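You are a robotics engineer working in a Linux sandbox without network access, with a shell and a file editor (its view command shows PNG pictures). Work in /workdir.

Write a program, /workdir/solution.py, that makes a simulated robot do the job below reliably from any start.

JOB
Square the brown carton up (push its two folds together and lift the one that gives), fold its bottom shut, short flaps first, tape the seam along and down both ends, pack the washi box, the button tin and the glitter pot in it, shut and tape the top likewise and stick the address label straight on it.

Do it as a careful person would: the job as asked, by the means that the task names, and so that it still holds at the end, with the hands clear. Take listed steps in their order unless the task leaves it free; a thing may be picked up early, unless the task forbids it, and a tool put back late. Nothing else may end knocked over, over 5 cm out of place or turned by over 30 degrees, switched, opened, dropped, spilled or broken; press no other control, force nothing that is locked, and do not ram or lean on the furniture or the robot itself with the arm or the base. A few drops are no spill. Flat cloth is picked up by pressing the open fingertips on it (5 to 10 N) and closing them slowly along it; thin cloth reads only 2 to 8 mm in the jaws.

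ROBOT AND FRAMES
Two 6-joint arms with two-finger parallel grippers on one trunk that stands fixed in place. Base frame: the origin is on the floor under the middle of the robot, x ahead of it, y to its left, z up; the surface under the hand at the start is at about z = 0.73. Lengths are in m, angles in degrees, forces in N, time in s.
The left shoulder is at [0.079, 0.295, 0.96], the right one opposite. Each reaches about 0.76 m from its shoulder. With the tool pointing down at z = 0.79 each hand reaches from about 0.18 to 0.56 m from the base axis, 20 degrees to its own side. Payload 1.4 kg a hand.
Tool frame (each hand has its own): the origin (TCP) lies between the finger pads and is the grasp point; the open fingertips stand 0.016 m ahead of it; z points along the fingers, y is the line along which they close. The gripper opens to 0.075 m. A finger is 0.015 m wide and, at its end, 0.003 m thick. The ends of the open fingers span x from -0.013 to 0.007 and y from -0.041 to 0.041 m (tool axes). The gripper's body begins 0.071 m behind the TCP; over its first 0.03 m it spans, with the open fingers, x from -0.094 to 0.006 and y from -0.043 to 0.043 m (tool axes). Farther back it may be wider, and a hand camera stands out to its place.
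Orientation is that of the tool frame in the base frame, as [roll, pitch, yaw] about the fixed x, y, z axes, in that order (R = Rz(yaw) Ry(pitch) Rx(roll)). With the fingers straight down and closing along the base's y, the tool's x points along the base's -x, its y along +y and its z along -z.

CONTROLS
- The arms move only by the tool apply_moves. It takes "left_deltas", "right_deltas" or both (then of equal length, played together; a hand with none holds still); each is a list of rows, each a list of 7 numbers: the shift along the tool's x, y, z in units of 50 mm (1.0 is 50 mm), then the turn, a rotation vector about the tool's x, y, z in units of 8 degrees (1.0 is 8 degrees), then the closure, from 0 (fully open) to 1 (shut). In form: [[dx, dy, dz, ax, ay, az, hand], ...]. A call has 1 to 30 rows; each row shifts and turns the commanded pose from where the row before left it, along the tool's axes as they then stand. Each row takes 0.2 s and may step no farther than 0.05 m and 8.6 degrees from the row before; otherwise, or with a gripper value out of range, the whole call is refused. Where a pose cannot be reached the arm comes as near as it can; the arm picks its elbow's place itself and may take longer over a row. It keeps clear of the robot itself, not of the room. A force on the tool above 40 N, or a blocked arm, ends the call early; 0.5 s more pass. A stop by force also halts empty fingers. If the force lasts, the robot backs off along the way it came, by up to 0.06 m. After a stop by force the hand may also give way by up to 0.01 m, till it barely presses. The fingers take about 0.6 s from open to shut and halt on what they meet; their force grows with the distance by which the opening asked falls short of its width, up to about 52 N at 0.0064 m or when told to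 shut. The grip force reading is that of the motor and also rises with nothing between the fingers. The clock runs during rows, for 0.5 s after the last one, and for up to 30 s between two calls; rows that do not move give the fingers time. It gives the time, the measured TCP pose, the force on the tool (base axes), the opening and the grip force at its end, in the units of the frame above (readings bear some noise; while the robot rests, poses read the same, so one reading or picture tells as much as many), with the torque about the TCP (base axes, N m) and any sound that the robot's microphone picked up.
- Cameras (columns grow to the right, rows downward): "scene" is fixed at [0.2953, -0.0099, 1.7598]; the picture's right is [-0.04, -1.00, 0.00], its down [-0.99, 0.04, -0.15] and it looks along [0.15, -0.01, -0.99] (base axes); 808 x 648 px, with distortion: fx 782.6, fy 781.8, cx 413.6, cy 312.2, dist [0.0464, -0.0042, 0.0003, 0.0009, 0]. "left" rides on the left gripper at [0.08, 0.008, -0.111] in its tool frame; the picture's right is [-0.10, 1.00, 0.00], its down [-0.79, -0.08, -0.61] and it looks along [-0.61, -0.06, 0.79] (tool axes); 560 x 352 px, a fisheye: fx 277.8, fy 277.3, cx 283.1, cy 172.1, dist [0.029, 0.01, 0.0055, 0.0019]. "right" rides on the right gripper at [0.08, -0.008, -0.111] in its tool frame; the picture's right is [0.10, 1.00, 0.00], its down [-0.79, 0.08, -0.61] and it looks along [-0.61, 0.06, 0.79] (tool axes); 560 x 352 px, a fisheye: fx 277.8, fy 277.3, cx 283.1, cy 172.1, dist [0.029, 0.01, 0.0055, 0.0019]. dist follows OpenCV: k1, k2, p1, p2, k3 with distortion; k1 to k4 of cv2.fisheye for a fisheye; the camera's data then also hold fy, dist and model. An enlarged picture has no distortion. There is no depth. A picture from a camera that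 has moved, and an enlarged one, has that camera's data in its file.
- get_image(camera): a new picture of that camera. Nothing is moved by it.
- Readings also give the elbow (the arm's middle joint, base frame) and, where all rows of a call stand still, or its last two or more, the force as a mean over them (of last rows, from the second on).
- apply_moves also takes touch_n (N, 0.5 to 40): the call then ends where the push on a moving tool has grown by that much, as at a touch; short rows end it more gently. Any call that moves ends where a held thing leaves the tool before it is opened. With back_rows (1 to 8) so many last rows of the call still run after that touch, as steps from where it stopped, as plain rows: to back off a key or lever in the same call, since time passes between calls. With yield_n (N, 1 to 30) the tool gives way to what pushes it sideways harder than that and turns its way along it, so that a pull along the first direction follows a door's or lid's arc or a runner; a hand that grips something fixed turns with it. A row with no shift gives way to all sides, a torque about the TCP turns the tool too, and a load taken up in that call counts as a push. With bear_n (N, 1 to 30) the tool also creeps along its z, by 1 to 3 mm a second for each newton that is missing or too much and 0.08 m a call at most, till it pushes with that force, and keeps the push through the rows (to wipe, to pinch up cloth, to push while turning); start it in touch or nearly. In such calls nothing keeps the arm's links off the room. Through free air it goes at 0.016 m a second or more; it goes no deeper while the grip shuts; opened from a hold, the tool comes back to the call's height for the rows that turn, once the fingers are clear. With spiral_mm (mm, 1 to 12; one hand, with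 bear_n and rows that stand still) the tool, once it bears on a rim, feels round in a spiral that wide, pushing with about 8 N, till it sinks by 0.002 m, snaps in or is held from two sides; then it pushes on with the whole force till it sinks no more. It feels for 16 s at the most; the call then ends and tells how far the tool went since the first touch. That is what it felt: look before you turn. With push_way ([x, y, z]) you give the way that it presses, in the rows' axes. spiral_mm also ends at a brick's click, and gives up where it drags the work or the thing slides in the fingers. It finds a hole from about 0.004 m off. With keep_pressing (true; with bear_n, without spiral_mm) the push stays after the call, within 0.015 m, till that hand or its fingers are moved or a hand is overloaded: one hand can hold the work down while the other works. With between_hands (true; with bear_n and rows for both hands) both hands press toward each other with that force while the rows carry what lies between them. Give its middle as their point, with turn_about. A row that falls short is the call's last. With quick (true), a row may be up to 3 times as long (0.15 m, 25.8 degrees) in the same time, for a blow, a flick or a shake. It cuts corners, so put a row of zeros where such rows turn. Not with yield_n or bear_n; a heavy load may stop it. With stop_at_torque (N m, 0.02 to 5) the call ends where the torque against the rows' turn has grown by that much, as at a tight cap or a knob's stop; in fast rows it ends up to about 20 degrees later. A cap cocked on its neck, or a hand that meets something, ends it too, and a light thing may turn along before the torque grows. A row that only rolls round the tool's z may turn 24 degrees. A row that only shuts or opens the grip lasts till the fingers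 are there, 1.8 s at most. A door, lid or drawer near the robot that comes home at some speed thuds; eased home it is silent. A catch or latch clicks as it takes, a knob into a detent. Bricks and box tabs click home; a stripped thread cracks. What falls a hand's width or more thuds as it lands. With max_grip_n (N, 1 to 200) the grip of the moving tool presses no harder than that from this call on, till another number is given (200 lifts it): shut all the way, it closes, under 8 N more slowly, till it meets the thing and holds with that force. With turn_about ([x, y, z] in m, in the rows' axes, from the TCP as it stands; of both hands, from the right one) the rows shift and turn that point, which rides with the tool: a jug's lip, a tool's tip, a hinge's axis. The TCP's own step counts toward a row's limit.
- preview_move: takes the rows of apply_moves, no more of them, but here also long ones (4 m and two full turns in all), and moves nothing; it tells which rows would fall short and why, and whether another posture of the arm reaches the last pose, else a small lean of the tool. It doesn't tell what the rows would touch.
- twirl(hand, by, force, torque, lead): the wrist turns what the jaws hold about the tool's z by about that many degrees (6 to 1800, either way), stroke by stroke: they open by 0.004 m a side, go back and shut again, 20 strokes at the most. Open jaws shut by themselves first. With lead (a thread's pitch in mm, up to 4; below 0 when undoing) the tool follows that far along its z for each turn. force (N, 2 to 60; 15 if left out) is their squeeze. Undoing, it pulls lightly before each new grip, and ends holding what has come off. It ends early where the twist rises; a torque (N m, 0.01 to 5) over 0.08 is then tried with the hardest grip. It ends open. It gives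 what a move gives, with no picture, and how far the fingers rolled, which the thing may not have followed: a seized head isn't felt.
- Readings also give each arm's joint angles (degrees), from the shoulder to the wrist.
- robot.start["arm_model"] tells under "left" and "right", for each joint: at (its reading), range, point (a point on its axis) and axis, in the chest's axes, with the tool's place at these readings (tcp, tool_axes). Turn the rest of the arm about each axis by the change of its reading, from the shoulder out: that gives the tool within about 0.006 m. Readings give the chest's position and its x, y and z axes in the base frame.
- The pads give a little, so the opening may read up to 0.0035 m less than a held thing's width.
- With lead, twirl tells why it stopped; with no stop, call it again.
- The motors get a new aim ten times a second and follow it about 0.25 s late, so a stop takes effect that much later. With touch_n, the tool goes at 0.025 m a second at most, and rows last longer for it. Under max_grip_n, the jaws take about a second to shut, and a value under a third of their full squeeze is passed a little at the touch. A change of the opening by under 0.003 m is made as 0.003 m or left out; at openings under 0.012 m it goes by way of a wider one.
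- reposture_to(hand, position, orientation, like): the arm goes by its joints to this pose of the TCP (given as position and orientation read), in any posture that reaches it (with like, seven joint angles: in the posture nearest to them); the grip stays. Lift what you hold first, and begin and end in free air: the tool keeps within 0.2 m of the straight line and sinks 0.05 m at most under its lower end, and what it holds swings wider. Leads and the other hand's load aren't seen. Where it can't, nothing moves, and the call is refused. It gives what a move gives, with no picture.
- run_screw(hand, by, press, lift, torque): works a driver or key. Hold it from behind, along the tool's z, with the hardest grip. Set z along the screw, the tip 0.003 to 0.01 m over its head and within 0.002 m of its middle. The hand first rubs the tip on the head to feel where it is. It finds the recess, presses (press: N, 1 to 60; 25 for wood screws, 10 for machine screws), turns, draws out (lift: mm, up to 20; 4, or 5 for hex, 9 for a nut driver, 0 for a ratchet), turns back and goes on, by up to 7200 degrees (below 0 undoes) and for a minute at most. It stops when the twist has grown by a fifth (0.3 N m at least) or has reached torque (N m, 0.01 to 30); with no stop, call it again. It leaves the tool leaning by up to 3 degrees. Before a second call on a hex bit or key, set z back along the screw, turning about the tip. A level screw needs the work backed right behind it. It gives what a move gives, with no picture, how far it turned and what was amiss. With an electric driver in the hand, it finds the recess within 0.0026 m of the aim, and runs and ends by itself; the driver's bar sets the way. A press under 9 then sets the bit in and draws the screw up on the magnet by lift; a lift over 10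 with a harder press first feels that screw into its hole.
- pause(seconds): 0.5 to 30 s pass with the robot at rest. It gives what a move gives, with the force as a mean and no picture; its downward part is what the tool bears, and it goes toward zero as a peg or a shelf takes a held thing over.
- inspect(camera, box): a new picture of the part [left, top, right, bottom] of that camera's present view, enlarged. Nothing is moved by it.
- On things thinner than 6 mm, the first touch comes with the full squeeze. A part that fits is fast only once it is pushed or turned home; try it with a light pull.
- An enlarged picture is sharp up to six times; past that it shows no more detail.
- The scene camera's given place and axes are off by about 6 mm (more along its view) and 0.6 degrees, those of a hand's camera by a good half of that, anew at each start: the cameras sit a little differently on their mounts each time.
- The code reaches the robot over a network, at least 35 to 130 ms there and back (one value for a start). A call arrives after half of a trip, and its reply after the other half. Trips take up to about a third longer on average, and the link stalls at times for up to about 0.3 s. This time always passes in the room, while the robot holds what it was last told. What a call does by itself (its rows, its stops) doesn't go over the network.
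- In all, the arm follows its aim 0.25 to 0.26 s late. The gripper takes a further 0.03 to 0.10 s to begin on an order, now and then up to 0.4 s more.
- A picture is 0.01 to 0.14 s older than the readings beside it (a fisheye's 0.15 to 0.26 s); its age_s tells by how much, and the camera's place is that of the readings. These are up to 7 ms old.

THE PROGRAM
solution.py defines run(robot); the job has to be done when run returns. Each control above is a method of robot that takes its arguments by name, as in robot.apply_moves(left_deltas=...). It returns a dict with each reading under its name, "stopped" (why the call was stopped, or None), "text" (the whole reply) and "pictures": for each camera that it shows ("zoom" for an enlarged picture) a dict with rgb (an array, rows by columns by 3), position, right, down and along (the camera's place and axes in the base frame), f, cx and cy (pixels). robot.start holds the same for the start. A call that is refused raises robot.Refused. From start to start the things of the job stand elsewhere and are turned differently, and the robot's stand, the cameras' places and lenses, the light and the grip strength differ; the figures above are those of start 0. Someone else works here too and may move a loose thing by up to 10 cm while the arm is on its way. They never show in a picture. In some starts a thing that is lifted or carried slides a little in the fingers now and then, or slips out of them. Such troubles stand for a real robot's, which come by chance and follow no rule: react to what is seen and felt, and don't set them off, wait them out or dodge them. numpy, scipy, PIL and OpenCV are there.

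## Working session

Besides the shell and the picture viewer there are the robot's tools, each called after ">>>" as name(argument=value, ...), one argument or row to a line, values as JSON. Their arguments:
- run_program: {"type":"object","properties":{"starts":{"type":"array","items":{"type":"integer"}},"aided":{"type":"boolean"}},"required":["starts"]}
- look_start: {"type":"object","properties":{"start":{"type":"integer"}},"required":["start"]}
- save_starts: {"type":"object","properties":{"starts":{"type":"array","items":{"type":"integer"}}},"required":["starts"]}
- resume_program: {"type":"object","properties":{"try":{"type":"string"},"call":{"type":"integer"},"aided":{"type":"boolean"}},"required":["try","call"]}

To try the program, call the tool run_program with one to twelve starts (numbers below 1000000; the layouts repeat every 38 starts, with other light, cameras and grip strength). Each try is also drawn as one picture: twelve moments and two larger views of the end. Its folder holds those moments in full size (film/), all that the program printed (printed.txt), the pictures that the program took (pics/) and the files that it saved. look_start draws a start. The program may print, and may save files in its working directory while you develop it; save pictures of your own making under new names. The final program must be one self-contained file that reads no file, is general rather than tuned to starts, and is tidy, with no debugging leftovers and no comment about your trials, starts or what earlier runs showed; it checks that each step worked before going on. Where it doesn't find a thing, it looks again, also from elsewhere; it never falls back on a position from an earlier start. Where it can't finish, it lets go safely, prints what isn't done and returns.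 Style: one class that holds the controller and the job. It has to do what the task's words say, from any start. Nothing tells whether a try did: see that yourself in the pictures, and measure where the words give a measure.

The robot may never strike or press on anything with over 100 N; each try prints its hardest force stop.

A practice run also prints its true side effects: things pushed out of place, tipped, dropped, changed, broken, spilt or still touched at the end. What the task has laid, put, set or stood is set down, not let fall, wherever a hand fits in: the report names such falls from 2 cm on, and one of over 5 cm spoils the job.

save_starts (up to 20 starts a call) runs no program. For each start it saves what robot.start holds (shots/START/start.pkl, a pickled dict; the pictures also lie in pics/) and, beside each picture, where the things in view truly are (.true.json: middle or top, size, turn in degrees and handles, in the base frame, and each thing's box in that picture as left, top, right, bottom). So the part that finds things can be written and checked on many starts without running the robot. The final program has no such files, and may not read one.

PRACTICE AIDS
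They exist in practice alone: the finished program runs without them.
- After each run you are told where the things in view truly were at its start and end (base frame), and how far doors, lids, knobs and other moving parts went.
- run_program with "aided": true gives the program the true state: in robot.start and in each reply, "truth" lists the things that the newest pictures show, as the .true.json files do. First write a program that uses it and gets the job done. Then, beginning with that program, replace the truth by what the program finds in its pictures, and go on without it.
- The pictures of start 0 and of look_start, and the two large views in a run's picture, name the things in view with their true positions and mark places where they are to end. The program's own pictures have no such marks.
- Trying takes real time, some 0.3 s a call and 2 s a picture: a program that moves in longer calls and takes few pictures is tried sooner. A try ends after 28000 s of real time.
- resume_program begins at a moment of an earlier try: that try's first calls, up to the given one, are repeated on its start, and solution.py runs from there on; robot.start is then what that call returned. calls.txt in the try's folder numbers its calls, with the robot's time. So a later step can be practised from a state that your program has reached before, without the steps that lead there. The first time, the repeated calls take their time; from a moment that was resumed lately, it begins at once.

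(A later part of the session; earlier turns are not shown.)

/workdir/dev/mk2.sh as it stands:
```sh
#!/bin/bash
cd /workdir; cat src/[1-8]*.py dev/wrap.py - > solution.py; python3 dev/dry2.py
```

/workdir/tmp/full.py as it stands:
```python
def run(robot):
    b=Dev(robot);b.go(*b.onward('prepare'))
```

```bash
cd /workdir && cat src/16_fit.py
```

```text
CORNERS = np.array([(x, y, z) for x in (1, -1) for y in (1, -1) for z in (1, -1)])
CIRCLE = np.array([(cos(angle), sin(angle), 0) for angle in range(0, 360, 20)])


def cuboid(top, yaw, size):
    return top + ((CORNERS - Z) * size / 2) @ turn(Z, yaw).T


def cylinder(top, radius, height):
    return np.vstack([top + radius * CIRCLE, top + radius * CIRCLE - height * Z])


def panels(eye, centre, axes, shear, upper=(0, 0, 0, 0), lower=0):
    """The carton's walls and flaps in the order in which they cover each other, seen from a point above.

    upper gives the angles of the left, right, near and far flap at one end, lower that of all at the other."""
    across, end = np.array([sin(shear), -cos(shear), 0]), np.array([cos(shear), sin(shear), 0])
    out, half = np.array([end, -end, -X, X]), np.array([0.08 * across, 0.08 * across, 0.11 * Y, 0.11 * Y])
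    middle = half[::-1] * [[1], [-1], [-1], [1]] + CARD / 2 * out
    boards = [(middle, half, np.tile(WALL / 2 * Z, (4, 1)), CARD / 2 * out)]
    for up, fold in ((Z, np.c_[list(upper)]), (-Z, lower)):
        reach = FLAP / 2 * (cos(fold) * up - sin(fold) * out)
        boards.append((middle + np.outer([0.046, 0.046, 0.049, 0.049], up) + reach, 0.98 * half, reach,
                       CARD / 2 * (cos(fold) * out + sin(fold) * up)))
    boards = np.vstack(np.swapaxes(boards, 1, 2)) @ axes.T
    boards = boards[np.argsort(boards[:, 0] @ ((eye - centre) * [1, 1, 5]))]
    return centre + boards[:, :1] + CORNERS @ boards[:, 1:]


def shrunk(camera, factor):
    return dict(camera, tints=cv2.resize(camera['tints'], None, fx=1 / factor, fy=1 / factor, interpolation=cv2.INTER_AREA),
                f=camera['f'] / factor, fy=camera.get('fy', camera['f']) / factor,
                cx=(camera['cx'] + 0.5) / factor - 0.5, cy=(camera['cy'] + 0.5) / factor - 0.5)


def render(camera, parts):
    """An image that shows convex parts, each given by its corners, as their numbers from 1 on."""
    image = np.zeros(camera['tints'].shape[:2], np.uint8)
    pixels = np.int32(16 * project(camera, np.vstack(parts)))
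    for number, corners in enumerate(np.split(pixels, np.cumsum([len(part) for part in parts[:-1]], dtype=int)), 1):
        cv2.fillConvexPoly(image, cv2.convexHull(corners), number, shift=4)
    return image


def above(values, level, width):
    """1 where values lie well above a level, -1 where they lie well below it."""
    return np.clip((values - level) / width, -1, 1)


def climb(score, starts, strides):
    """The values of the highest score, sought from the best of some starts."""
    simplex = max(starts, key=score) + np.vstack([np.zeros(len(strides)), np.diag(strides)])
    return optimize.minimize(lambda trial: -score(trial), simplex[0], method='Nelder-Mead',
                             options={'initial_simplex': simplex, 'maxfev': 20 * len(strides)}).x


def card_scorer(camera, factor, masked, model):
    """A function that tells how well a model of panels agrees with a picture in colour, shading and edges.

    The colour counts neither in deep shadow nor on the masked parts of the room, which are as brown as card."""
    def edges(axis):
        slope = np.diff(cv2.GaussianBlur(light, (0, 0), 0.7), axis=axis)
        return 6 / factor * (cv2.GaussianBlur(np.tanh(abs(slope) / 0.06), (0, 0), 1) - 0.2)

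    def score(values):
        parts = model(*values)
        image, normals = render(camera, parts), (parts[:, 0] - parts[:, 1]) / CARD
        upward = normals[:, 2] * np.sign((normals * (camera['position'] - parts[:, 0])).sum(axis=1))
        shading = cv2.LUT(image, np.resize(np.float32([0, *above(upward, 0.3, 0.3)]), 256))
        return (np.vdot(gain, image > 0) + 0.3 * np.vdot(bright, shading)
                + np.vdot(across, image[:, 1:] != image[:, :-1]) + np.vdot(down, image[1:] != image[:-1]))

    camera = shrunk(camera, factor)
    red, yellow, light = cv2.split(camera['tints'])
    gain = above(red + yellow, np.interp(light, [-1.2, -0.5], [0.03, 0.09]), 0.05) * np.clip(light + 1.9, 0, 1)
    counts = (render(camera, masked) == 0) & (red + yellow < 0.4)
    gain = np.where(ndimage.binary_fill_holes(cv2.blur(gain * counts, (3, 3)) > 0), np.maximum(gain, 0), gain)
    gain = np.where(counts, gain, np.minimum(gain, 0.15)).astype(np.float32)
    bright, down, across = counts * above(light, -0.55, 0.2), edges(0), edges(1)
    return score


def fit_tube(camera, masked, near):
    """Score, middle of the lower long wall, yaw, shear and flap angles of the carton where it lies on its side."""
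    def model(x, y, yaw, shear):
        shear = np.clip(shear, 2, 105)
        return panels(camera['position'], np.array([x, y, TABLE + CARD + 0.08 * sin(shear)]), turn(Z, yaw) @ turn(Y, -90), shear)

    rough, fine = (card_scorer(camera, factor, masked, model) for factor in (4, 2))
    starts = [climb(rough, [(*(near + shift)[:2], yaw, shear) for shift in (0, *0.09 * CIRCLE[::2]) for yaw in (-25, 0, 25)],
                    (0.02, 0.02, 8, 16)) for shear in (2, 45, 90)]
    x, y, yaw, shear = values = climb(fine, starts, (0.005, 0.005, 2, 4))
    shear = np.clip(shear, 2, 105)
    return fine(values), np.array([x, y, TABLE]) + 0.08 * cos(shear) * turn(Z, yaw) @ Y, yaw, shear, np.zeros(4)


def fit_carton(camera, masked, level, near):
    """Score, rim, yaw, shear and flap angles of the carton where it stands."""
    def shear(yaw, ends):
        return 90 + np.clip(ends - yaw, -35, 35) * (level == UPENDED)

    def model(x, y, yaw, ends, *flaps):
        return panels(camera['position'], np.array([x, y, level - WALL / 2]), turn(Z, yaw), shear(yaw, ends), flaps, 90 * (level == UPRIGHT))

    def fine(values):
        """Adds to the score how far the flaps' free edges lie where the flutes of the card show."""
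        boards = model(*values)
        ends = (boards[:, [0, 4]] + boards[:, [1, 5]]) / 2
        ends = ends[(ends[:, 0, 2] > level - 0.02) & (np.linalg.norm(boards[:, 0] - boards[:, 2], axis=1) < WALL - 0.005)]
        return shapes(values) + 90 * np.nansum(sample(camera, flutes, np.linspace(ends[:, 0], ends[:, 1], 20)[1:-1]))

    def placed(flaps):
        x, y, yaw = climb(lambda v: rough([*v, v[2], *flaps]), [(*(near[:2] + shift), 0) for shift in (0, *0.08 * CIRCLE[::3, :2])],
                          (0.025, 0.025, 20))
        best = max((moved(rough, [(x, y, yaw + sector + by, yaw + sector + by) for by in (-15, 0, 15)], flaps, 0.008)
                    for sector in (0, 45, 90, 135)), key=rough)
        return moved(shapes, [best[:4]], flaps, 0.003)

    def moved(score, starts, flaps, stride):
        return np.r_[climb(lambda v: score([*v, *flaps]), starts, stride * np.array([1, 1, 700, 700])), flaps]

    rough, shapes = (card_scorer(camera, factor, masked, model) for factor in (4, 2))
    flutes = cv2.GaussianBlur(np.tanh(cv2.cornerMinEigenVal(camera['tints'][..., 2].copy(), 5) / 0.015), (0, 0), 2.5)
    values = max(map(placed, ((0, 0, 0, 0), (68, 68, -2, -2), (88, 88, 52, 52), (90, 90, 90, 90))), key=fine)
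    for flap in range(7, 3, -1):
        angles = range(-30, 20 if values[4:6].max() < 20 else 91, 2) if flap > 5 else range(82 if values[6:].max() > 35 else -6, 91, 4)
        other = max((np.r_[values[:flap], angle, values[flap + 1:]] for angle in angles), key=fine)
        if fine(other) > fine(values) + 5 * abs(other - values).sum():
            values = other
    leaning_over = np.r_[-FLAP * sin(1) * turn(Z, values[2])[:2, 0], 0, 0, 0, 0, 1, -1] * (values[6:].max() < 20)
    values = max((values + by * leaning_over for by in range(-8, 9, 2)), key=lambda other: fine(other) - 5 * abs(other[6] - other[7]))
    x, y, yaw, ends, *_ = values = moved(fine, [values[:4]], values[4:], 0.002)
    flaps = values[[4, 5, 6, 7] if abs(wrap(yaw)) < 90 else [5, 4, 7, 6]]
    return shapes(values), np.array([x, y, level + 0.004 * (flaps[2:].min() > 30)]), wrap(yaw, 180), shear(yaw, ends), flaps


def fit_held_carton(camera, middle, yaw, level):
    """Rim and yaw of the shut carton under a hand, which may have shifted it a little."""
    def model(x, y, yaw):
        return panels(camera['position'], np.array([x, y, level - WALL / 2]), turn(Z, yaw), 90, (90,) * 4, 90 * (level == UPRIGHT))

    starts = [(*(middle + turn(Z, yaw) @ [sway, 0, 0])[:2], yaw) for sway in np.arange(-0.02, 0.025, 0.004)]
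    x, y, yaw = climb(card_scorer(camera, 2, [cuboid(middle, yaw, (0, 0, 0))], model), starts, (0.002, 0.002, 1))
    return np.array([x, y, middle[2]]), yaw


def carton_block(middle, yaw, shear, flaps):
    if middle[2] > LYING:
        return Block(middle + FLAP * cos(flaps.min()) * Z, yaw, (2 * HALF_WIDTH + 0.01, 2 * HALF_LENGTH + 0.01, WALL))
    wall = 0.16 * (sin(shear) * Z - cos(shear) * turn(Z, yaw) @ Y)
    return Block(middle + wall * [0.5, 0.5, 1], yaw, (WALL + 2 * FLAP, 2 * HALF_LENGTH + 0.16 * abs(cos(shear)), wall[2]))


def tape_cover(camera, points):
    """In what share of its length a strip of points shows the width of the tape, which is warmer in colour than card."""
    warmth = sample(camera, camera['tints'], points)[..., :2].sum(axis=-1)
    return np.mean((warmth > np.percentile(warmth, 35, axis=0) + 0.1).mean(axis=0) > 0.25)


def hues(camera):
    """For each colour of the job's things, how clearly each pixel shows it, from -1 to 1."""
    red, yellow, light = cv2.split(camera['tints'])
    grey, bright = above(-red - yellow, 0.1, 0.06), above(cv2.morphologyEx(light, cv2.MORPH_CLOSE, np.ones((5, 5))), -0.45, 0.2)
    return {'washi box': above(np.minimum(yellow - 2 * red, yellow), np.interp(light, [-1.5, -0.5], [0.15, 0.09]), 0.05),
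            'button tin': above(-red, 0.27, 0.1),
            'glitter pot': above(np.minimum(red - yellow, -1.3 * yellow), 0.35, 0.15),
            'red': above(np.minimum(red - yellow, 1.5 * red + yellow), 0.2, 0.1),
            'orange': above(np.minimum(yellow, 2 * red), 0.16, 0.07),
            'brown': above(red + yellow, 0.09, 0.05),
            'grey': grey, 'white': np.minimum(grey, bright), 'dark': np.minimum(grey, -bright),
            'glare': np.minimum(above(-red - yellow, 0, 0.05), above(light, 0, 0.1)),
            'hidden': 0.45 * np.minimum(above(-red - yellow, -0.05, 0.06), above(-light, 0.9, 0.3)) - 0.55}


def spots(camera, gain, width, near, reach):
    """The few points, level with a point and within reach of it, round which the gain is highest."""
    points, count = near + grid(*[np.arange(-reach, reach, 0.004)] * 2, 0), int(width / 0.004)
    mean = ndimage.gaussian_filter(np.nan_to_num(sample(camera, gain, points), nan=-1), count / 3, mode='constant', cval=-1)
    peaks = mean == ndimage.maximum_filter(mean, count)
    return points[peaks][np.argsort(-mean[peaks])[:4]]


def fit_solids(camera, gains, model, starts, strides):
    """The values at which each of a model's parts best covers its gain, and the mean gain under them."""
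    def score(values):
        image = render(camera, model(*values))
        return sum(np.vdot(gain, image == number) for number, gain in enumerate(gains, 1))

    values = climb(score, [climb(score, starts, strides)], np.array(strides) / 3)
    return values, score(values) / (np.count_nonzero(render(camera, model(*values))) + 50)


def fit_thing(camera, name, near, reach, inside=False):
    """One of the goods as a block, or None where the picture does not show it within reach of a point.

    Inside the dark carton less of it needs to show, and the pale washi box glares."""
    def model(x, y, yaw=0):
        top = np.array([x, y, near[2]])
        return [cylinder(top, size[0] / 2, size[2]) if rounded else cuboid(top, yaw, size)]

    size, seen = GOODS[name], hues(camera)
    rounded = size[0] == size[1]
    if inside and not rounded:
        seen[name] = np.maximum(seen[name], seen['glare'])
    radius = int(0.4 * size[1] * camera['f'] / np.linalg.norm(camera['position'] - near))
    filled = cv2.morphologyEx(seen[name], cv2.MORPH_CLOSE, cv2.getStructuringElement(cv2.MORPH_ELLIPSE, (2 * radius + 1,) * 2))
    gain = np.max([filled, 0.45 * seen['white'] - 0.55, seen['hidden']], axis=0)
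    spot = spots(camera, filled, size[0], near - size[2] / 2 * Z, reach)[0]
    starts = [(*spot[:2], yaw)[:3 - rounded] for yaw in range(-90, 90, 15)]
    (x, y, *yaw), share = fit_solids(camera, [gain], model, starts, (0.008, 0.008, 10)[:3 - rounded])
    coloured = np.vdot(seen[name] > 0, render(camera, model(x, y, *yaw)).astype(float)) > 80
    return Block(np.array([x, y, near[2]]), sum(yaw), size) if share > (-0.4 if inside else 0.3) and coloured else None


def feeder_parts(middle, yaw):
    """The mat, the feeder and the label on it as blocks, given the middle of the label."""
    return [Block(np.r_[middle[:2], z] + ahead * turn(Z, yaw) @ Y, yaw, size) for ahead, z, size in (
        (-0.072, MAT, (0.17, 0.32, 0)), (0.026, LABEL_HEIGHT, (0.12, 0.118, 0.075)), (0, LABEL_HEIGHT, LABEL))]


def fit_feeder(camera, near):
    """Middle and yaw of the label on its feeder, or None."""
    def model(x, y, yaw):
        return [cuboid(*part) for part in feeder_parts((x, y), yaw)]

    seen, scale = hues(camera), camera['f'] / np.linalg.norm(camera['position'] - near)
    beside_dark = ndimage.maximum_filter(ndimage.minimum_filter(seen['dark'], int(0.008 * scale)), int(0.11 * scale))
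    places = near, *spots(camera, np.minimum(seen['white'], beside_dark), 0.09, near, 0.27)
    (x, y, yaw), share = fit_solids(camera, [0.5 * seen['brown'], seen['dark'], 1.5 * seen['white']], model,
                                    [(x, y, yaw) for x, y, _ in places for yaw in range(-180, 180, 12)], (0.01, 0.01, 6))
    white = np.vdot(seen['white'], render(camera, model(x, y, yaw)) == 3) / (LABEL[0] * LABEL[1] * scale**2)
    return (np.array([x, y, LABEL_HEIGHT]), yaw) if share > 0.33 and white > 0.2 else None


def fit_label(camera, places, yaw):
    """Middle and yaw of the label on the carton, or None. It is sought round the places where it should be."""
    seen, height = hues(camera), places[0][2]
    starts = [(*(place + shift)[:2], yaw + by) for place in places for shift in (0, *0.02 * CIRCLE[::3]) for by in (-12, 0, 12)]
    (x, y, yaw), share = fit_solids(camera, [np.maximum(seen['white'], seen['hidden'])],
                                    lambda x, y, yaw: [cuboid([x, y, height], yaw, LABEL)], starts, (0.006, 0.006, 5))
    return (np.array([x, y, height]), yaw) if share > 0.25 else None


def gun_at(x, y, yaw, stance='flat'):
    return Gun(np.array([x, y, TABLE + STANCES[stance][2]]), wrap(yaw), stance)


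def gun_axes(gun):
    return turn(Z, gun.yaw) @ turn(Y, STANCES[gun.stance][1]) @ turn(X, STANCES[gun.stance][0])


def gun_point(gun, point):
    return gun.handle + gun_axes(gun) @ point


def gun_parts(gun, eye):
    """The space round the gun's handle, its roller, roll, hub and handle, and the plate where it faces the eye."""
    axes = gun_axes(gun)
    side = np.sign((eye - gun.handle) @ axes[:, 2])
    parts = [cuboid(0.017 * Z, 0, (0.15, 0.06, 0.034)), cylinder(ROLLER + 0.024 * Z, ROLLER_RADIUS, 0.048),
             cylinder(GUN_ROLL + 0.024 * Z, ROLL_RADIUS, 0.048), cylinder(GUN_ROLL + 0.024 * side * Z, 0.037, 0),
             cuboid(0.017 * Z, 0, (0.125, HANDLE_WIDTH, 0.034)), GUN_PLATE]
    return [gun.handle + part @ axes.T for part in parts[:5 + (side < 0)]]


def fit_gun(camera, expected):
    """The resting tape gun, or None. It is sought where it is expected and wherever its colours show."""
    def fit(stance):
        starts = [(*(expected.handle + shift)[:2], expected.yaw + by) for shift in (0, *0.02 * CIRCLE[::3]) for by in (-8, 0, 8)]
        anchors = (GUN_ROLL + 0.035 * Y, 0 * Y) if stance == 'flipped' else (GUN_ROLL, GUN_ROLL + 0.03 * X)
        starts += [(*(spot - gun_axes(gun_at(0, 0, yaw, stance)) @ anchor)[:2], yaw)
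                   for spot, anchor, yaw in product(coloured, anchors, range(0, 360, 8))]
        values, share = fit_solids(camera, gains, lambda *trial: gun_parts(gun_at(*trial, stance), camera['position']), starts, (0.01, 0.01, 5))
        image = render(camera, gun_parts(gun_at(*values, stance), camera['position']))
        roll, handle = (np.count_nonzero((image == number) & (gains[number - 1] > 0)) > 60 for number in (3, 5))
        unmoved = stance == expected.stance and np.linalg.norm(values[:2] - expected.handle[:2]) < 0.03
        shown = handle and (roll or unmoved and np.count_nonzero(image == 3) < 200)
        return shown * share * np.count_nonzero(image), *values, stance

    seen = hues(camera)
    coloured = spots(camera, np.maximum(seen['orange'], seen['red']), 0.08, expected.handle + 0.02 * Z, 0.5)
    orange, red = (np.maximum(seen[hue], seen['hidden']) for hue in ('orange', 'red'))
    gains = [-0.5 * np.maximum(red, 0), 0.2 * np.maximum(orange, seen['grey']), 0.7 * np.maximum(orange, red - 1),
             0.5 * np.maximum(red, orange - 1), red, 0.3 * seen['grey'] - 0.1]
    score, *values = max(map(fit, STANCES))
    return gun_at(*values) if score > 400 else None


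def fit_fingers(camera, position, axes):
    """The shift, across the line of sight, from where the shut fingers are read to be to where they show."""
    across = np.array([camera['right'], camera['down']])
    window = render(camera, [position + FINGERTIP * axes[:, 2] + 0.035 * CIRCLE[:, :2] @ across])
    starts = grid(*[np.arange(-0.024, 0.025, 0.008)] * 2, 0).reshape(-1, 3)[:, :2]
    return fit_solids(camera, [hues(camera)['grey'] * window], lambda *shift: [position + FINGERS @ axes.T + shift @ across],
                      starts, (0.004, 0.004))[0] @ across
```

```bash
cd /workdir && cat src/40_carton.py
```

```text
    # The carton

    def plant(self, hand):
        """Lowers the fingertips in small steps till they lag behind their aim or bear on something."""
        least, free = np.inf, self.now[hand + '_contact_force'][2]
        for _ in range(16):
            self.shift(**{hand: -0.003 * Z})
            lag = self.lag(hand)[2]
            if lag - least > 0.004 or self.now[hand + '_contact_force'][2] > min(free, 4) + 13:
                return self.tip_of(hand)[2]
            least = min(least, lag + 0.001)
        raise InterruptedError('the fingertips did not meet the table')

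    def fork(self):
        """Parts the right hand's fingers: the outer one is to push the fold, the inner one keeps it from climbing."""
        self.closure['right'], self.pivot['right'] = 1 - FORK / SPAN, FINGERTIP * Z - FORK / 2 * Y

    def catch_fold(self, spot, along):
        """Pushes the right hand's fingertip from a spot against the fold. False where it passes over it."""
        axes = self.goal['right'][1]
        self.move(right=[self.reaching('right', spot - 0.01 * along + up * Z, axes) for up in (0.03, 0)])
        for _ in range(2):
            self.shift(right=0.005 * along)
            self.trim('right')
        slack = (self.tip_of('left') - self.tip_of('right')) @ along - 2 * (HALF_LENGTH + HALF_WIDTH)
        for step in (slack + 0.035, 0.01, 0.01, 0.01, 0.01, 0.01):
            self.shift(0.005, right=step * along)
            if self.lag('right') @ along < -0.015:
                return True
        return False

    def raise_fold(self, along, most):
        """Presses the folds together and lifts the right one.

        Returns 0 where the carton has opened, 1 where it stayed flat and -1 where the finger slipped over it."""
        def station(angle, force):
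            raised = start['right'] + 0.16 * ((1 - cos(angle)) * along + (sin(angle) - sin(2)) * Z)
            return {'left': (*tip(start['left'], self.goal['left'][1]), -0.75 * force * along),
                    'right': (*self.reaching('right', raised, self.goal['right'][1]), force * along)}

        start = {hand: self.tip_of(hand) - self.lag(hand) * Z for hand in HANDS}
        for angle, force in ((2, 10), (5, 12), (8, 0.8 * most), (9, most), (14, 16), (22, 13), (32, 9), (45, 5)):
            start['left'][2] += np.clip((self.now['left_contact_force'][2] - 11) / 4000, -0.001, 0.003)
            self.move(0.008, 3, **station(angle, force))
            apart = (self.lag('left') - self.lag('right')) @ along
            if apart < -0.03 and angle > 14:
                raise InterruptedError('the finger slipped off the half open carton')
            if not -0.03 < apart < 0.015:
                self.through([station(lower, 0) for lower in np.linspace(angle, 8, 3)], 0.012)
                return np.sign(apart)
        return 0

    def slide_flat(self, place):
        """Draws the flat carton to a place under two fingertips."""
        def station(middle, yaw, up):
            return {hand: tip(middle + turn(Z, yaw) @ [-0.03, along, 0] + up * Z, leaning(hand, 12, 18))
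                    for hand, along in (('left', 0.04), ('right', -0.19))}

        middle, yaw = self.middle, self.yaw
        self.closure.update(left=SHUT, right=SHUT)
        self.swing(**station(middle, yaw, 0.16))
        self.move(**station(middle, yaw, 0.035))
        self.trim(*HANDS)
        self.move(**station(middle, yaw, 0.022))
        depth = {hand: self.plant(hand) - TABLE for hand in HANDS}
        self.move(0.012, **{hand: [(*station(middle + (place - middle) * part, yaw * (1 - part), depth[hand])[hand], -9 * Z)
                                   for part in (0, 0.33, 0.67, 1)] for hand in HANDS})
        self.shift(0.012, **{hand: -self.lag(hand) * [1, 1, 0] for hand in HANDS})
        self.lift(0.12, *HANDS)

    def stop_fold(self, gap):
        """Plants the left fingertips a gap away from the carton's left fold. Returns how far across the carton they stand."""
        def pose(across, lean, forward, roll, up=0):
            return tip(self.at(across, HALF_LENGTH + gap, up), leaning('left', lean, forward, self.yaw) @ turn(Z, roll))

        def room(stance):
            position, axes = pose(*stance)
            tube = distance(balls(position, axes, SHUT), Block(self.at(0, gap, 0.16), self.yaw, (0.256, 0.23))) - HAND_BALLS[:, 3]
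            free = min(clearance(position + aside * Y, axes, self.others('carton'), SHUT) + aside / 2 for aside in (0, 0.02))
            return (min(free, tube[6:].min() + 0.015, (margin('left', position, axes) - 3) / 300, 0.018)
                    - abs(np.subtract(stance, (0, 32, 8, 0))) @ [0.04, 1e-4, 1e-4, 1e-4])

        stance = max(product((0, -0.025, 0.025), (24, 32, 40), (8, 20, 32), (0, -15, -30)), key=room)
        self.closure['left'] = SHUT
        self.swing(left=pose(*stance, 0.16))
        self.move(left=pose(*stance, 0.028))
        self.trim('left')
        self.shift(left=-0.01 * Z)
        self.plant('left')
        return stance[0]

    def open_tube(self, across):
        """Opens the flat carton half way, trying the fold at several heights. Returns where its lower right fold is."""
        spot, along, axes = self.at(across, -0.289, 0), turn(Z, self.yaw) @ Y, leaning('right', 20, 0, self.yaw)
        self.closure['right'] = SHUT
        self.swing(right=tip(spot + 0.16 * Z, axes))
        self.move(right=tip(spot + 0.028 * Z, axes))
        self.trim('right')
        self.shift(right=-0.014 * Z)
        spot[2] = self.plant('right') + 0.012 + 0.16 * sin(self.shear - 5) * (self.shear > 9)
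        self.lift(0.04, 'right')
        self.fork()
        step = -0.0025
        for attempt in range(8):
            higher = self.raise_fold(along, min(19 + 2 * attempt, 25)) if self.catch_fold(spot, along) else -1
            if not higher:
                return self.tip_of('right') - self.lag('right') - 0.16 * sin(45) * (Z - along)
            step = step if higher * step > 0 else higher * max(0.7 * abs(step), 0.001)
            spot[2] += step
        raise InterruptedError('the carton did not open')

    def square_up(self, gap):
        """Opens the carton into a tube and bends it past square, so that it springs back to nearly square."""
        def wall(angle):
            return 0.16 * (sin(angle) * Z - cos(angle) * along)

        def corner(angle, squeeze=0, press=0):
            part, lean = (np.interp(angle, [45, 85], ends) for ends in ([1, 0.94], [20, 32]))
            return (*self.reaching('right', hinge + part * wall(angle), leaning('right', lean, 5, self.yaw)),
                    squeeze * along - press * unit(wall(angle)))

        def on_top(angle, press=0, inboard=0.11, up=0):
            return (*tip(flat(hinge) + wall(angle) + inboard * along + (stop[2] + 0.007 + up) * Z, leaning('left', 34, 25, self.yaw)),
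                    -press * unit(wall(angle)))

        along, across = turn(Z, self.yaw) @ Y, self.stop_fold(gap)
        stop = self.tip_of('left')
        if self.shear < 20:
            hinge = self.open_tube(across)
        else:
            self.fork()
            hinge = self.at(across, gap - HALF_LENGTH - 0.008, -0.006)
            position, axes, _ = corner(self.shear)
            position = position - (gap + 0.012) * along
            self.swing(right=(position + 0.06 * Z, axes))
            self.trim('right')
            self.move(0.012, right=[(position, axes)] + [corner(angle, 4) for angle in np.linspace(self.shear, 58, 3)])
        self.move(0.012, right=[corner(58, 4), corner(72, 3, 1), corner(85, 1, 4), corner(95, 0, 5)])
        for _ in range(4):
            if self.now['right_contact_force'][2] < 9:
                hinge[2] -= 0.003
                self.move(right=corner(95, 0, 5))
        away = [(*tip(stop + aside * along + up * Z, self.goal['left'][1]), 0 * Z)
                for aside, up in ((0.01, 0.004), (0.024, 0.012), (0.03, 0.09), (0.05, 0.12))]
        self.move(0.02, left=away + [on_top(95, 0, 0.26, 0.03), on_top(95, up=0.03)])
        self.move(0.008, left=on_top(95, 10))
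        stages = ((105, 10), (115, 9), (125, 6), (135, 3))
        self.move(0.012, left=[on_top(*stage) for stage in stages], right=[corner(angle, 0, 4) for angle, _ in stages])
        self.wait(15)
        self.move(0.015, left=[on_top(angle, 3) for angle in (120, 105, 92)], right=[corner(angle, 0, 3) for angle in (120, 105, 92)])
        self.move(0.015, left=on_top(90, up=0.05), right=(corner(88)[0] + 0.05 * Z, *corner(88)[1:]))
        self.pivot['right'] = FINGERTIP * Z

    def stand_up(self):
        """Takes the lying tube by its upper flap and rears it onto its far end."""
        def held(crease, pitch, yaw=0):
            axes = axes_from(turn(Z, yaw) @ turn(Y, pitch) @ X, -turn(Z, yaw) @ Y)
            return crease - 0.05 * axes[:, 2], axes

        def reared(angle):
            return self.place - HALF_WIDTH * X + turn(Y, angle) @ [-FLAP - WALL - 0.004, 0, 0.16]

        crease, yaw = self.at(-WALL / 2, -0.16 * cos(self.shear), 0.16 * sin(self.shear) + 0.004), self.yaw
        ahead, axes = turn(Z, yaw) @ X, held(crease, 28, yaw)[1]
        mouth = crease - 0.047 * ahead + 0.01 * Z
        self.closure['right'] = OPEN
        steep = held(crease, np.interp(crease[0], [0.35, 0.41], [45, 28]), yaw)[1]
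        self.swing(right=(mouth - 0.065 * ahead + 0.1 * Z, steep))
        self.move(right=(mouth - 0.065 * ahead + 0.005 * Z, steep))
        self.trim('right')
        self.move(0.012, right=(mouth, axes))
        self.grip(20, right=SHUT)
        try:
            self.move(0.015, right=[held(crease + 0.05 * Z - 0.03 * ahead, 42, yaw)] + [
                held(reared(angle), pitch) for angle, pitch in ((30, 55), (45, 68), (60, 80), (75, 82), (90, 82))])
        finally:
            self.grip(right=0.5)
            self.shift(right=-0.065 * self.goal['right'][1][:, 2])

    def clasp(self, axle, yaw, reach, force=0):
        """Poses of both hands, their fingertips facing each other along an axle."""
        along = turn(Z, yaw) @ Y
        axes = {hand: leaning(hand, 40, 12, 0.8 * yaw) if SIDE[hand] * yaw > 0
                else leaning(hand, 40 + 0.15 * abs(yaw), 12 + 0.45 * abs(yaw)) for hand in HANDS}
        return {hand: (*tip(axle + SIDE[hand] * reach * along, axes[hand]), -SIDE[hand] * force * along) for hand in HANDS}

    def through(self, stations, step=0.02):
        return self.move(step, **{hand: [station[hand] for station in stations] for hand in HANDS})

    def turn_over(self):
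        """Lifts the carton between the fingertips so that its bottom swings down, and rolls it onto the table.

        Where no tape shows on top, an earlier go has left the carton on its side."""
        def held(ahead, height, reach=HALF_LENGTH, force=12):
            return self.clasp(landing + ahead * X + height * Z, 0, reach, force)

        upended = self.taped_share(self.find_carton(UPENDED), 0.015, 1.8 * HALF_LENGTH) > 0.5
        axle = self.at(-0.018, 0, -0.087) if upended else self.at(0.003, 0, -0.1)
        landing = np.array([self.place[0], -0.34, TABLE])
        self.closure.update(left=SHUT, right=SHUT)
        self.swing(**self.clasp(axle + 0.135 * Z, self.yaw, HALF_LENGTH + 0.05))
        self.move(**self.clasp(axle, self.yaw, HALF_LENGTH + 0.03))
        self.trim(*HANDS)
        self.through([self.clasp(axle + up * Z, self.yaw, HALF_LENGTH, force) for up, force in ((0, 0), (0, 12), (0.085, 12))], 0.008)
        self.through([held(-0.08, 0.175), held(-0.085, 0.153)], 0.012)
        self.wait(1.5)
        self.through([held(-0.045, 0.131), held(-0.005, 0.106), held(0.018, 0.082), held(0.018, 0.082, force=0)], 0.008)
        self.expect_carton(landing)
        self.through([held(0.018, 0.084, HALF_LENGTH + 0.035, 0), held(0.018, 0.21, HALF_LENGTH + 0.05, 0)])

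    def slide(self, place, by):
        """Takes the standing carton between the fingertips, draws it to a place and turns it.

        Returns the angle by which it was turned, which the reach of the arms may keep below the one asked."""
        grip = wrap(self.yaw + np.clip(by, -16, 16), 90) - np.clip(by, -16, 16)
        half = HALF_LENGTH if abs(wrap(grip - self.yaw, 180)) < 45 else HALF_WIDTH
        by = np.clip(grip + by, -48, 48) - grip
        middle, clear = self.middle - 0.028 * Z, 0.065 + 0.045 * cos(self.flaps.min())
        way = (place - middle) * [1, 1, 0]
        self.closure.update(left=SHUT, right=SHUT)
        self.swing(**self.clasp(middle + clear * Z, grip, half + 0.035))
        self.move(**self.clasp(middle, grip, half + 0.028))
        self.trim(*HANDS)
        self.move(0.012, **self.clasp(middle, grip, half - 0.01))
        self.through([self.clasp(middle + way * part, grip + by * part, half - 0.01) for part in np.linspace(0.2, 1, 5)]
                     + [self.clasp(middle + way, grip + by, half + 0.025)], 0.012)
        self.expect_carton(place)
        self.move(**self.clasp(middle + way + clear * Z, grip + by, half + 0.03))
        return by

    def arrange(self, place, by):
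        """Brings the standing carton to a place and turns it by an angle, in as many goes as it takes."""
        for _ in range(8):
            if abs(by) < 8 and np.linalg.norm((self.middle - place)[:2]) < 0.022:
                return
            before = self.yaw
            asked = self.slide(place, by)
            self.find_carton()
            by -= asked + wrap(self.yaw - before - asked, 180)
        raise RuntimeError('the carton could not be brought into place')

    def at(self, across, along, up):
        """A point given from the middle of the carton's rim, or of its lower wall while it lies."""
        return self.middle + turn(Z, self.yaw) @ [across, along, up]

    def spread_long_flaps(self):
        """Bends the long flaps a little outward, so that the short ones pass between them."""
        def station(across, up):
            return {'left': tip(self.at(-across, 0.03, up), leaning('left', 38, 0, self.yaw)),
                    'right': tip(self.at(across, 0.03, up), leaning('right', 30, 25, self.yaw))}

        self.closure.update(left=SHUT, right=SHUT)
        self.swing(left=tip(self.at(-0.055, 0.11, 0.12), leaning('left', 38, 0)),
                   right=tip(self.at(0.04, -0.08, 0.12), leaning('right', 30, 25)))
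        self.through([station(0.05, 0.11), station(0.05, 0.06)])
        self.through([station(0.106, 0.06), station(0.05, 0.06), station(0.05, 0.11)], 0.012)

    def fold_lone_flap(self, hand, other):
        """Bends one short flap in, while the other hand backs the carton's opposite end."""
        def station(angle, radius, out, up):
            points = {hand: (0.111 - radius * sin(angle), radius * cos(angle)), other: (HALF_LENGTH + out, up)}
            return {name: tip(self.at(0, SIDE[name] * along, height), leaning(name, 32, 15)) for name, (along, height) in points.items()}

        self.closure.update(left=SHUT, right=SHUT)
        self.swing(**station(-30, 0.11, 0.04, 0.09))
        self.move(**station(-35, 0.06, 0.03, -0.018))
        self.trim(*HANDS)
        self.through([station(angle, 0.06, np.interp(angle, [-20, 10, 100], [0.01, -0.006, 0.006]), -0.018) for angle in range(-20, 116, 15)], 0.012)
        self.wait(5)
        self.through([station(70, 0.06, 0.03, -0.018), station(20, 0.12, 0.04, 0.1)])

    def fold_short_flaps(self):
        def station(angle, radius=0.06):
            return {hand: tip(self.at(0, SIDE[hand] * (0.111 - radius * sin(angle)), radius * cos(angle)),
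                              leaning(hand, 28, 15)) for hand in HANDS}

        self.closure.update(left=SHUT, right=SHUT)
        self.swing(**station(-30, 0.11))
        self.move(**station(-35))
        self.trim(*HANDS)
        self.through([station(angle) for angle in range(-20, 41, 15)], 0.012)
        if (self.lag('left') - self.lag('right')) @ turn(Z, self.yaw) @ Y > 0.05:
            self.through([station(-35), station(-30, 0.11)])
            raise InterruptedError('the short flaps are jammed')
        self.through([station(angle) for angle in range(55, 131, 15)], 0.012)
        self.wait(5)
        self.through([station(angle) for angle in (100, 70, 40)] + [station(20, 0.12)])

    def fold_long_flaps(self):
        """The right hand holds the short flaps down till the near flap covers them, then fetches the far one."""
        def near(angle, radius=0.066, force=0, lean=0):
            return (*tip(self.at(radius * sin(angle) - 0.086, 0.058, radius * cos(angle)), leaning('left', 32, lean, self.yaw)),
                    force * turn(Z, self.yaw) @ [cos(angle), 0, -sin(angle)])

        def tilting():
            return [near(-19, 0.061), near(-6, 0.052), near(20, 0.05), near(56, 0.056)]

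        def closing():
            return [near(60, 0.062, 2), near(68, force=4), near(78, force=6), near(92, force=9)]

        def far(angle, radius=0.06, force=0):
            axes = leaning('right', 35, np.interp(angle, [20, 90], [24, 10]), self.yaw)
            return (*tip(self.at(0.086 - radius * sin(angle), 0.03, radius * cos(angle)), axes),
                    force * turn(Z, self.yaw) @ [-cos(angle), 0, -sin(angle)])

        bar, ahead = slanting('right', 50, 10, self.yaw), turn(Z, self.yaw) @ X
        self.closure.update(left=SHUT, right=SHUT)
        if self.flaps[3] > 35:
            self.swing(left=near(-21, 0.14), right=far(20, 0.11))
            self.move(0.012, left=near(-28, 0.085), right=[far(50), far(92, 0.05, 12)])
            self.move(0.008, left=tilting() + closing())
        else:
            if self.flaps[2] > 35:
                self.swing(left=near(20, 0.11))
                self.move(0.012, left=near(50))
            else:
                self.swing(left=near(-21, 0.14), right=tip(self.at(0.03, 0.052, 0.12), bar))
                self.trim(*HANDS)
                self.move(0.015, left=near(-28, 0.085), right=tip(self.at(0.034, 0.052, -0.022), bar))
                self.middle = self.middle + max(self.lag('right') @ ahead, 0) * (self.level == UPENDED) * ahead
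                self.move(0.008, left=tilting(), right=[(*self.goal['right'], -force * ahead) for force in (0, 0, 1, 2)])
                self.move(right=(*tip(self.at(0.04, 0, 0.12), bar), 0 * Z))
            self.swing(right=far(0, 0.13))
            self.move(right=[far(-18, 0.12), far(-36, 0.072), far(-18)])
            self.move(0.008, left=closing(), right=[far(-6, force=2), far(0, force=3), far(0, force=2), far(-3)])
            position, axes, push = near(92, 0.06, 13, 28)
            self.move(0.008, left=(position + np.clip(self.lag('left')[2], -0.01, 0.014) * Z, axes, push))
            pull, lever = (5, 0.058) if self.flaps[2] > 35 else (3, 0.046)
            for angle, force in ((15, 1), (35, 3), (42, 3), (50, 4), (62, 5), (76, 6), (92, 8)):
                position, axes, push = far(angle, np.interp(angle, [15, 50, 76], [0.06, lever, 0.052]), force)
                push -= pull * min(1.4 * cos(angle), 1) * ahead
                self.move(0.012, left=(*self.goal['left'], -0.6 * flat(push) - 15 * Z), right=(position, axes, push))
                pull = np.clip(pull + 250 * self.lag('right') @ ahead, 0, 12)
        self.wait(10)
        self.move(left=near(25, 0.1, lean=15), right=far(20, 0.11))
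```

```bash
cd /workdir && cat dev/wrap.py; cat dev/keep.sh; df -h . | tail -1
```

```text
# ---------------------------------------------------------------- dev
import pickle, glob, copy
np.set_printoptions(precision=3,suppress=True,linewidth=220)
Gun.__reduce__=Block.__reduce__=lambda g:(tuple,(list(g),))
class Proxy:
    def __init__(s,robot,dev): s._r=robot;s._d=dev;s.start=robot.start;s.Refused=robot.Refused
    def __getattr__(s,k):
        f=getattr(s._r,k)
        def call(**kw):
            r=f(**kw);s._d.n+=1;s._d.after(k,kw,r);s._d.save();return r
        return call
SKIP={'robot','now','f','sf','n','start'}
class Dev(Packer):
    aided=True
    def __init__(s,robot,run=None,call=0,old=False):
        s.n=call;ME[:]=[s];s._lf=open('looks.pkl','wb');s.f=open('log.txt','w');s.sf=open('state.pkl','wb');s.truth={};s.watch=True
        for t in robot.start.get('truth',[]): s.truth[t['name']]=t
        Packer.__init__(s,Proxy(robot,s))
        if run:
            f=open(glob.glob(f'/workdir/runs/{run}/state.pkl')[0],'rb');now=s.truth
            if 1:
                try:
                    while True:
                        n,d,r=pickle.load(f)
                        if n==call: s.__dict__.update(d);st=r
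                except EOFError: pass
            if hasattr(s,'things'): s.things={n:Block(*q) for n,q in s.things.items()}
            for k in('gun','gun_rest','gun_home'):
                g=getattr(s,k,None)
                if g: setattr(s,k,gun_at(*g[0][:2],*g[1:]))
            s.truth.update(now if type(robot).__name__!='Fake' else {})
            if type(robot).__name__=='Fake': robot.set(s.aim);s.now=dict(robot.r)
    def save(s):
        pickle.dump((s.n,{k:({n:tuple(q) for n,q in v.items()} if k=='things' else v) for k,v in s.__dict__.items() if k not in SKIP and not k.startswith('_') and not callable(v)},{k:v for k,v in s.now.items() if k not in('pictures','text','truth','arm_model')}),s.sf);s.sf.flush()
    def log(s,*a): print(*a,file=s.f,flush=True)
    def after(s,name,kw,r):
        for t in r.get('truth',[]): s.truth[t['name']]=t
        s._last=r.get('truth',[])
        if name in('get_image','inspect') and not s.fake(): s.note(name,kw,r)
        if name=='reposture_to': return s.log(f'{s.n:3d} {name}',r['text'][:150].replace('\n',' '))
        if name!='apply_moves': return s.log(f'{s.n:3d} {name}',*[v for v in kw.values()])
        import sys
        f=sys._getframe(2)
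        while f.f_code.co_name in('play','move','swing','shift','grip','trim','through','lift'): last=f.f_code.co_name;f=f.f_back
        s.now=r
        for h in HANDS:
            if h+'_deltas' not in kw: continue
            p,R=s.pose(h);t=p+R@s.pivot[h];a=s.goal[h]
            s.log(f"{s.n:3d} {r['clock']:.0f} {f.f_code.co_name[:9]}:{last[:2]} {h[0]}",np.round(t*1000).astype(int),'e',np.round((t-a[0]-a[1]@s.pivot[h])*1000).astype(int),np.round(turn_vector(R@a[1].T)).astype(int),'F',np.round(r[h+'_contact_force']).astype(int),'o',round(r[h+'_opening']*1000),'m',round(margin(h,*s.aim[h])),r['stopped'] or '',*[f'{k[:70]}:{str(v)[:90]}' for k,v in r.items() if k not in('stopped','text','clock','truth','pictures','arm_model') and not k.startswith(('left_','right_','chest')) and 'allow' not in k and 'so far' not in k])
        if s.watch and 'truth' in r: s.angles()
    def angles(s):
        T=s.truth;n=lambda k:round(T.get('brown carton '+k,{}).get('now',-999));t=T.get('brown carton',{})
        line=' '.join(map(str,['      wall',n('left wall'),'B',[n(k+' bottom flap') for k in('left','right','front','back')],'T',[n(k+' top flap') for k in('left','right','front','back')],T.get('brown carton inside',{}).get('top'),t.get('yaw'),t.get('tilt')])).replace(', ',',')
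        if line!=getattr(s,'_line',''): s.log(line);s._line=line
    def fake(s): return type(s.robot._r).__name__=='Fake'
    def note(s,name,kw,r):
        import sys
        f=sys._getframe(2);names=[]
        while f and len(names)<6: names.append(f.f_code.co_name);f=f.f_back
        names=[n for n in names if n not in('look','glance','call','after','<lambda>','views','search')]
        pickle.dump(dict(n=s.n,by=names,cam=kw.get('camera'),kind=name,truth=r.get('truth'),all=copy.deepcopy(s.truth),pose={h:s.pose(h) for h in HANDS},opening={h:s.now[h+'_opening'] for h in HANDS},
            **{k:getattr(s,k,None) for k in('middle','yaw','place','gun','level','flaps','hold','wood','eye_error','label')},things={n:tuple(q) for n,q in s.things.items()}),s._lf);s._lf.flush()
    def true_rim(s,z):
        c=[];T={t['name']:t for t in s._last};ref=s.truth['brown carton inside']['top'] if 'brown carton inside' in T else None
        if 'brown carton inside' in T: t=T['brown carton inside'];c=[(np.array(t['top']),t['yaw'])]
        W={n:np.array(t['centre']) for n,t in T.items() if n=='brown carton' or n.startswith('brown') and(n.endswith('wall') or n.endswith('flap'))}
        if ref is None: ref=np.mean(list(W.values()),0)
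        for n,t in T.items():
            if n=='brown carton': yaw=t['yaw'];d=0.0817*turn(Z,yaw)@Y
            elif n.startswith('brown') and n.endswith('wall'):
                v=np.array(t['centre'])-t['pivot'];yaw=np.degrees(np.arctan2(v[1],v[0]));d=turn(Z,yaw)@Y*(0.0817 if 'back' in n else 0.1117);yaw+=0 if 'back' in n else 90
            else: continue
            c.append((min((np.array(t['centre'])+k*d for k in(1,-1)),key=lambda p:np.linalg.norm((p-ref)[:2])),yaw))
        if not c:
            for n,t in T.items():
                if n.endswith('flap') and('front' in n or 'back' in n) and t['pivot'][2]>z-0.02:
                    v=np.array(t['centre'])-t['pivot'];d=unit(v*[1,1,0]);c.append((np.array(t['pivot'])+0.0817*d,np.degrees(np.arctan2(d[1],d[0]))+90))
        y0=c[0][1];return np.r_[np.mean([p for p,_ in c],0)[:2],z],wrap(y0+np.mean([wrap(y-y0,180) for _,y in c])+90,180)
    def seen(s): return {t['name']:t for t in getattr(s,'_last',[])}
    def find_carton(s,*levels):
        if s.fake():
            s.park();c=s.look();first=not hasattr(s,'level');s.level=levels[-1] if levels else s.level;t=s.truth.get('brown carton',{'centre':[.45,-.1],'yaw':-90})
            if s.level==LYING: s.middle,s.yaw=(np.r_[t['centre'][:2],TABLE],t['yaw']+90) if not hasattr(s,'_slid') else (s._slid,0)
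            else: s.middle=np.r_[(s.place if levels==(LYING,UPENDED) else s.things['carton'].top)[:2],s.level]
            s.shear=90;s.flaps=np.array([60,60,60,60.]) if hasattr(s,'_folded') else np.array([60,60,0,0.])*hasattr(s,'_short');s.things['carton']=carton_block(s.middle,s.yaw,s.shear,s.flaps);return c
        c=Packer.find_carton(s,*levels);T=s.seen();e=''
        try:
            if s.level==LYING: t=T['brown carton'];m,y=np.array(t['centre']),t['yaw']+90
            else: m,y=s.true_rim(s.level)
            e=f'err {mm(s.middle-m)[:2]} {wrap(s.yaw-y,180):.1f}'
        except Exception: pass
        s.log('      carton',{LYING:'L',UPENDED:'B',UPRIGHT:'T'}[s.level],mm(s.middle)[:2],round(s.yaw),round(s.shear),s.flaps.astype(int),e);s.angles();return c
    def slide_flat(s,p): Packer.slide_flat(s,p);s._slid=p
    def fold_long_flaps(s): Packer.fold_long_flaps(s);s._folded=1
    def turn_over(s,*a): Packer.turn_over(s,*a);s.__dict__.pop('_folded',0);s.__dict__.pop('_short',0)
    def fold_short_flaps(s): Packer.fold_short_flaps(s);s._short=1
    def slide(s,place,by):
        a=Packer.slide(s,place,by)
        if s.fake(): s.yaw=wrap(s.yaw+a,180)
        return a
    def calibrate(s):
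        Packer.calibrate(s);s.log('      eye',mm(s.eye_error),'edge',s.edge)
        if s.fake(): s.eye_error*=0
    def roll_up_end(s):
        try: return Packer.roll_up_end(s)
        except InterruptedError:
            if s.fake(): return -0.125
            raise
    def insist(s,what,step,*a):
        def st():
            try: step()
            except InterruptedError as e: s.log('      trouble',what,str(e)[:70]);raise
        Packer.insist(s,what,st,*a)
    def half_taped(s):
        COVER.clear();r=Packer.half_taped(s) or s.fake();s.log('      taped',r,COVER,mm(s.track));return r
    def find_label(s):
        if s.fake(): t=s.truth['address label'];s.search=lambda *a:(np.r_[t['centre'][:2],LABEL_HEIGHT],t['yaw'])
        Packer.find_label(s);t=s.seen().get('address label');s.log('      label',mm(s.label[0])[:2],round(s.label[1]),Q,*(('err',mm(s.label[0]-t['centre']),round(wrap(s.label[1]-t['yaw']),1)) if t else ()))
    def find_thing(s,n):
        if s.fake():
            if not hasattr(s,'place'): t=s.truth[n];s.things[n]=Block(np.r_[t['centre'][:2],MAT+GOODS[n][2]],t['yaw'],GOODS[n])
        else: Packer.find_thing(s,n)
    def is_packed(s,n):
        r=Packer.is_packed(s,n) or s.fake();s.log('      packed',n,r);return r
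    def draw_near(s,name,*a):
        s.log('      draw near',name,a[0],mm(s.things[name].top),round(s.things[name].yaw));Packer.draw_near(s,name,*a);s.log('      drawn',mm(s.things[name].top),round(s.things[name].yaw))
        if s.fake(): print('draw',name);print(mm(s.things[name].top))
    def plan_label(s,*a):
        r=Packer.plan_label(s,*a);t=(r[0][0],*map(int,r[0][1:]),mm(r[1])[:2],np.round(r[2]));s.log('      label plan',*t)
        if s.fake(): print('label',*t)
        return r
    def recover(s): s.log('      recover');Packer.recover(s)
    def go(s,*steps):
        try:
            for k in steps: getattr(s,k)() if isinstance(k,str) else k()
            s.park()
        except (RuntimeError,InterruptedError) as e: print('STOP',str(e)[:100]);s.recover()
        except Exception as e:
            import traceback;s.log(traceback.format_exc());print('CRASH',repr(e)[:150],traceback.extract_tb(e.__traceback__)[-1][1:3])
    def onward(s,first):
        A='prepare open_carton close_bottom turn_carton_over pack_goods close_top stick_label put_gun_back'.split();return A[A.index(first):]
def resume(robot,cases,cls=None):
    """cases: {(run, call): steps(b)}; picks the one whose time agrees with the start."""
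    def off(k): return abs(float([l for l in open(f'/workdir/runs/{k[0]}/calls.txt') if l.split()[0]==str(k[1])][0].split()[1])-robot.start['clock'])
    import os
    k=list(cases)[int(os.environ.get('K',0))] if type(robot).__name__=='Fake' else min(cases,key=off)
    b=(cls or Dev)(robot,*k);v=cases[k];b.go(*(v.split() if isinstance(v,str) else v(b)))
mm=lambda v:np.round(np.array(v)*1000).astype(int)
Q=0;COVER=[];ME=[]
def _wrap():
    g=globals();f0,f1,f2,f3=fit_solids,fit_thing,fit_label,tape_cover
    def solids(*a): r=f0(*a);g['Q']=round(float(r[1]),2);return r
    def thing(c,n,near,reach,*a):
        s=ME[0]
        if s.fake(): return s.things[n]
        b=f1(c,n,near,reach,*a);t=s.seen().get(n);s.log('      thing',n[:6],c.get('model','scene')[:5],b and mm(b.top)[:2],Q,*(('err',b and mm(b.top-t['centre']-GOODS[n][2]/2*Z),b and n[0]=='w' and round(wrap(b.yaw-t['yaw'],180)) or '',t.get('tilt') or '') if t else ()));return b
    def label(c,m,y):
        s=ME[0]
        if s.fake(): return m[0],y
        r=f2(c,m,y);m=m[0];t=s.seen().get('address label');s.log('      LABEL',r and (mm(r[0]-m)[:2],round(r[1]-y,1)),Q,*(('true',mm(t['centre']-m),round(wrap(t['yaw']-y,180),1),t.get('tilt')) if t else ()));return r
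    def held(c,m,y,l,f=fit_held_carton):
        s=ME[0]
        if s.fake(): return m,y
        r=f(c,m,y,l);e=''
        try: t=s.true_rim(l);e=f'err {mm(r[0]-t[0])[:2]} {wrap(r[1]-t[1],180):.1f}'
        except Exception: pass
        s.log('      held',mm(r[0]-m)[:2],round(r[1]-y,1),e);return r
    g['fit_held_carton']=held
    def gun(c,e,f=fit_gun):
        s=ME[0]
        if s.fake(): t=s.truth.get('red tape gun',{});return e if s.gun_home else gun_at(*t['handles'][0][:2],t['yaw']) if 'handles' in t else gun_at(0.456,-0.455,-21)
        r=f(c,e);t=s.seen().get('red tape gun',{})
        s.log('      gun',*((r.stance,mm(r.handle)[:2],round(r.yaw)) if r else ('None',)),*((('err',mm(r.handle-t['handles'][0]),round(wrap(r.yaw-t['yaw']))) if r else ('true',mm(t['handles'][0]),t['yaw']))+(t.get('tilt'),) if 'handles' in t else ()))
        if getattr(s,'cheat',0) and 'handles' in t:
            k=t.get('tilt',0);T=gun_at(*t['handles'][0][:2],t['yaw'],'flat' if k<45 else 'flipped' if k>135 else 'on its nose')
            if not r or np.linalg.norm(r.handle-T.handle)>.04 or abs(wrap(r.yaw-T.yaw))>15 or r.stance[:3]!=T.stance[:3]: s.log('      gun CHEAT');return T
        return r
    g['fit_gun']=gun
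    def cover(c,p): r=f3(c,p);COVER.append(round(float(r),2));return r
    g.update(fit_solids=solids,fit_thing=thing,fit_label=label,tape_cover=cover)
_wrap()
#!/bin/bash
# copy the pictures and look records of new runs to data/
cd /workdir; mkdir -p data
for d in runs/*; do b=$(basename $d); [ -s $d/looks.pkl ] && [ -d $d/pics ] && [ ! -d data/$b ] && { mkdir data/$b; cp $d/looks.pkl $d/pics/* data/$b/; }; done; du -sh data
/dev/vda        252G  6.1G   76G   8% /
```

```bash
cd /workdir && export OMP_NUM_THREADS=1 && time dev/mk2.sh < tmp/full.py 2>&1 | tail -8
```

```text
eased call 169 right 8 [  -2.   48.   26.  105.   74. -104.] 0.994
eased call 177 left 6 [43. 84. 14. 44. 72. 54.] 1.029
eased call 177 left 6 [43. 84. 14. 44. 72. 54.] 1.029
eased call 178 right 7 [-36.  83.  14.  98.  51. -36.] 1.037
eased call 178 right 19 [-37.  70.  14. 112.  51. -38.] 1.114
eased call 230 right 10 [-36.  73.  14. 102.  45. -32.] 1.058
label left 0 0 20 -1 [ 470 -150] [215.   1.  70.]
dry ok 414 calls 831 s
real	0m15.965s
user	0m14.958s
sys	0m0.497s
```

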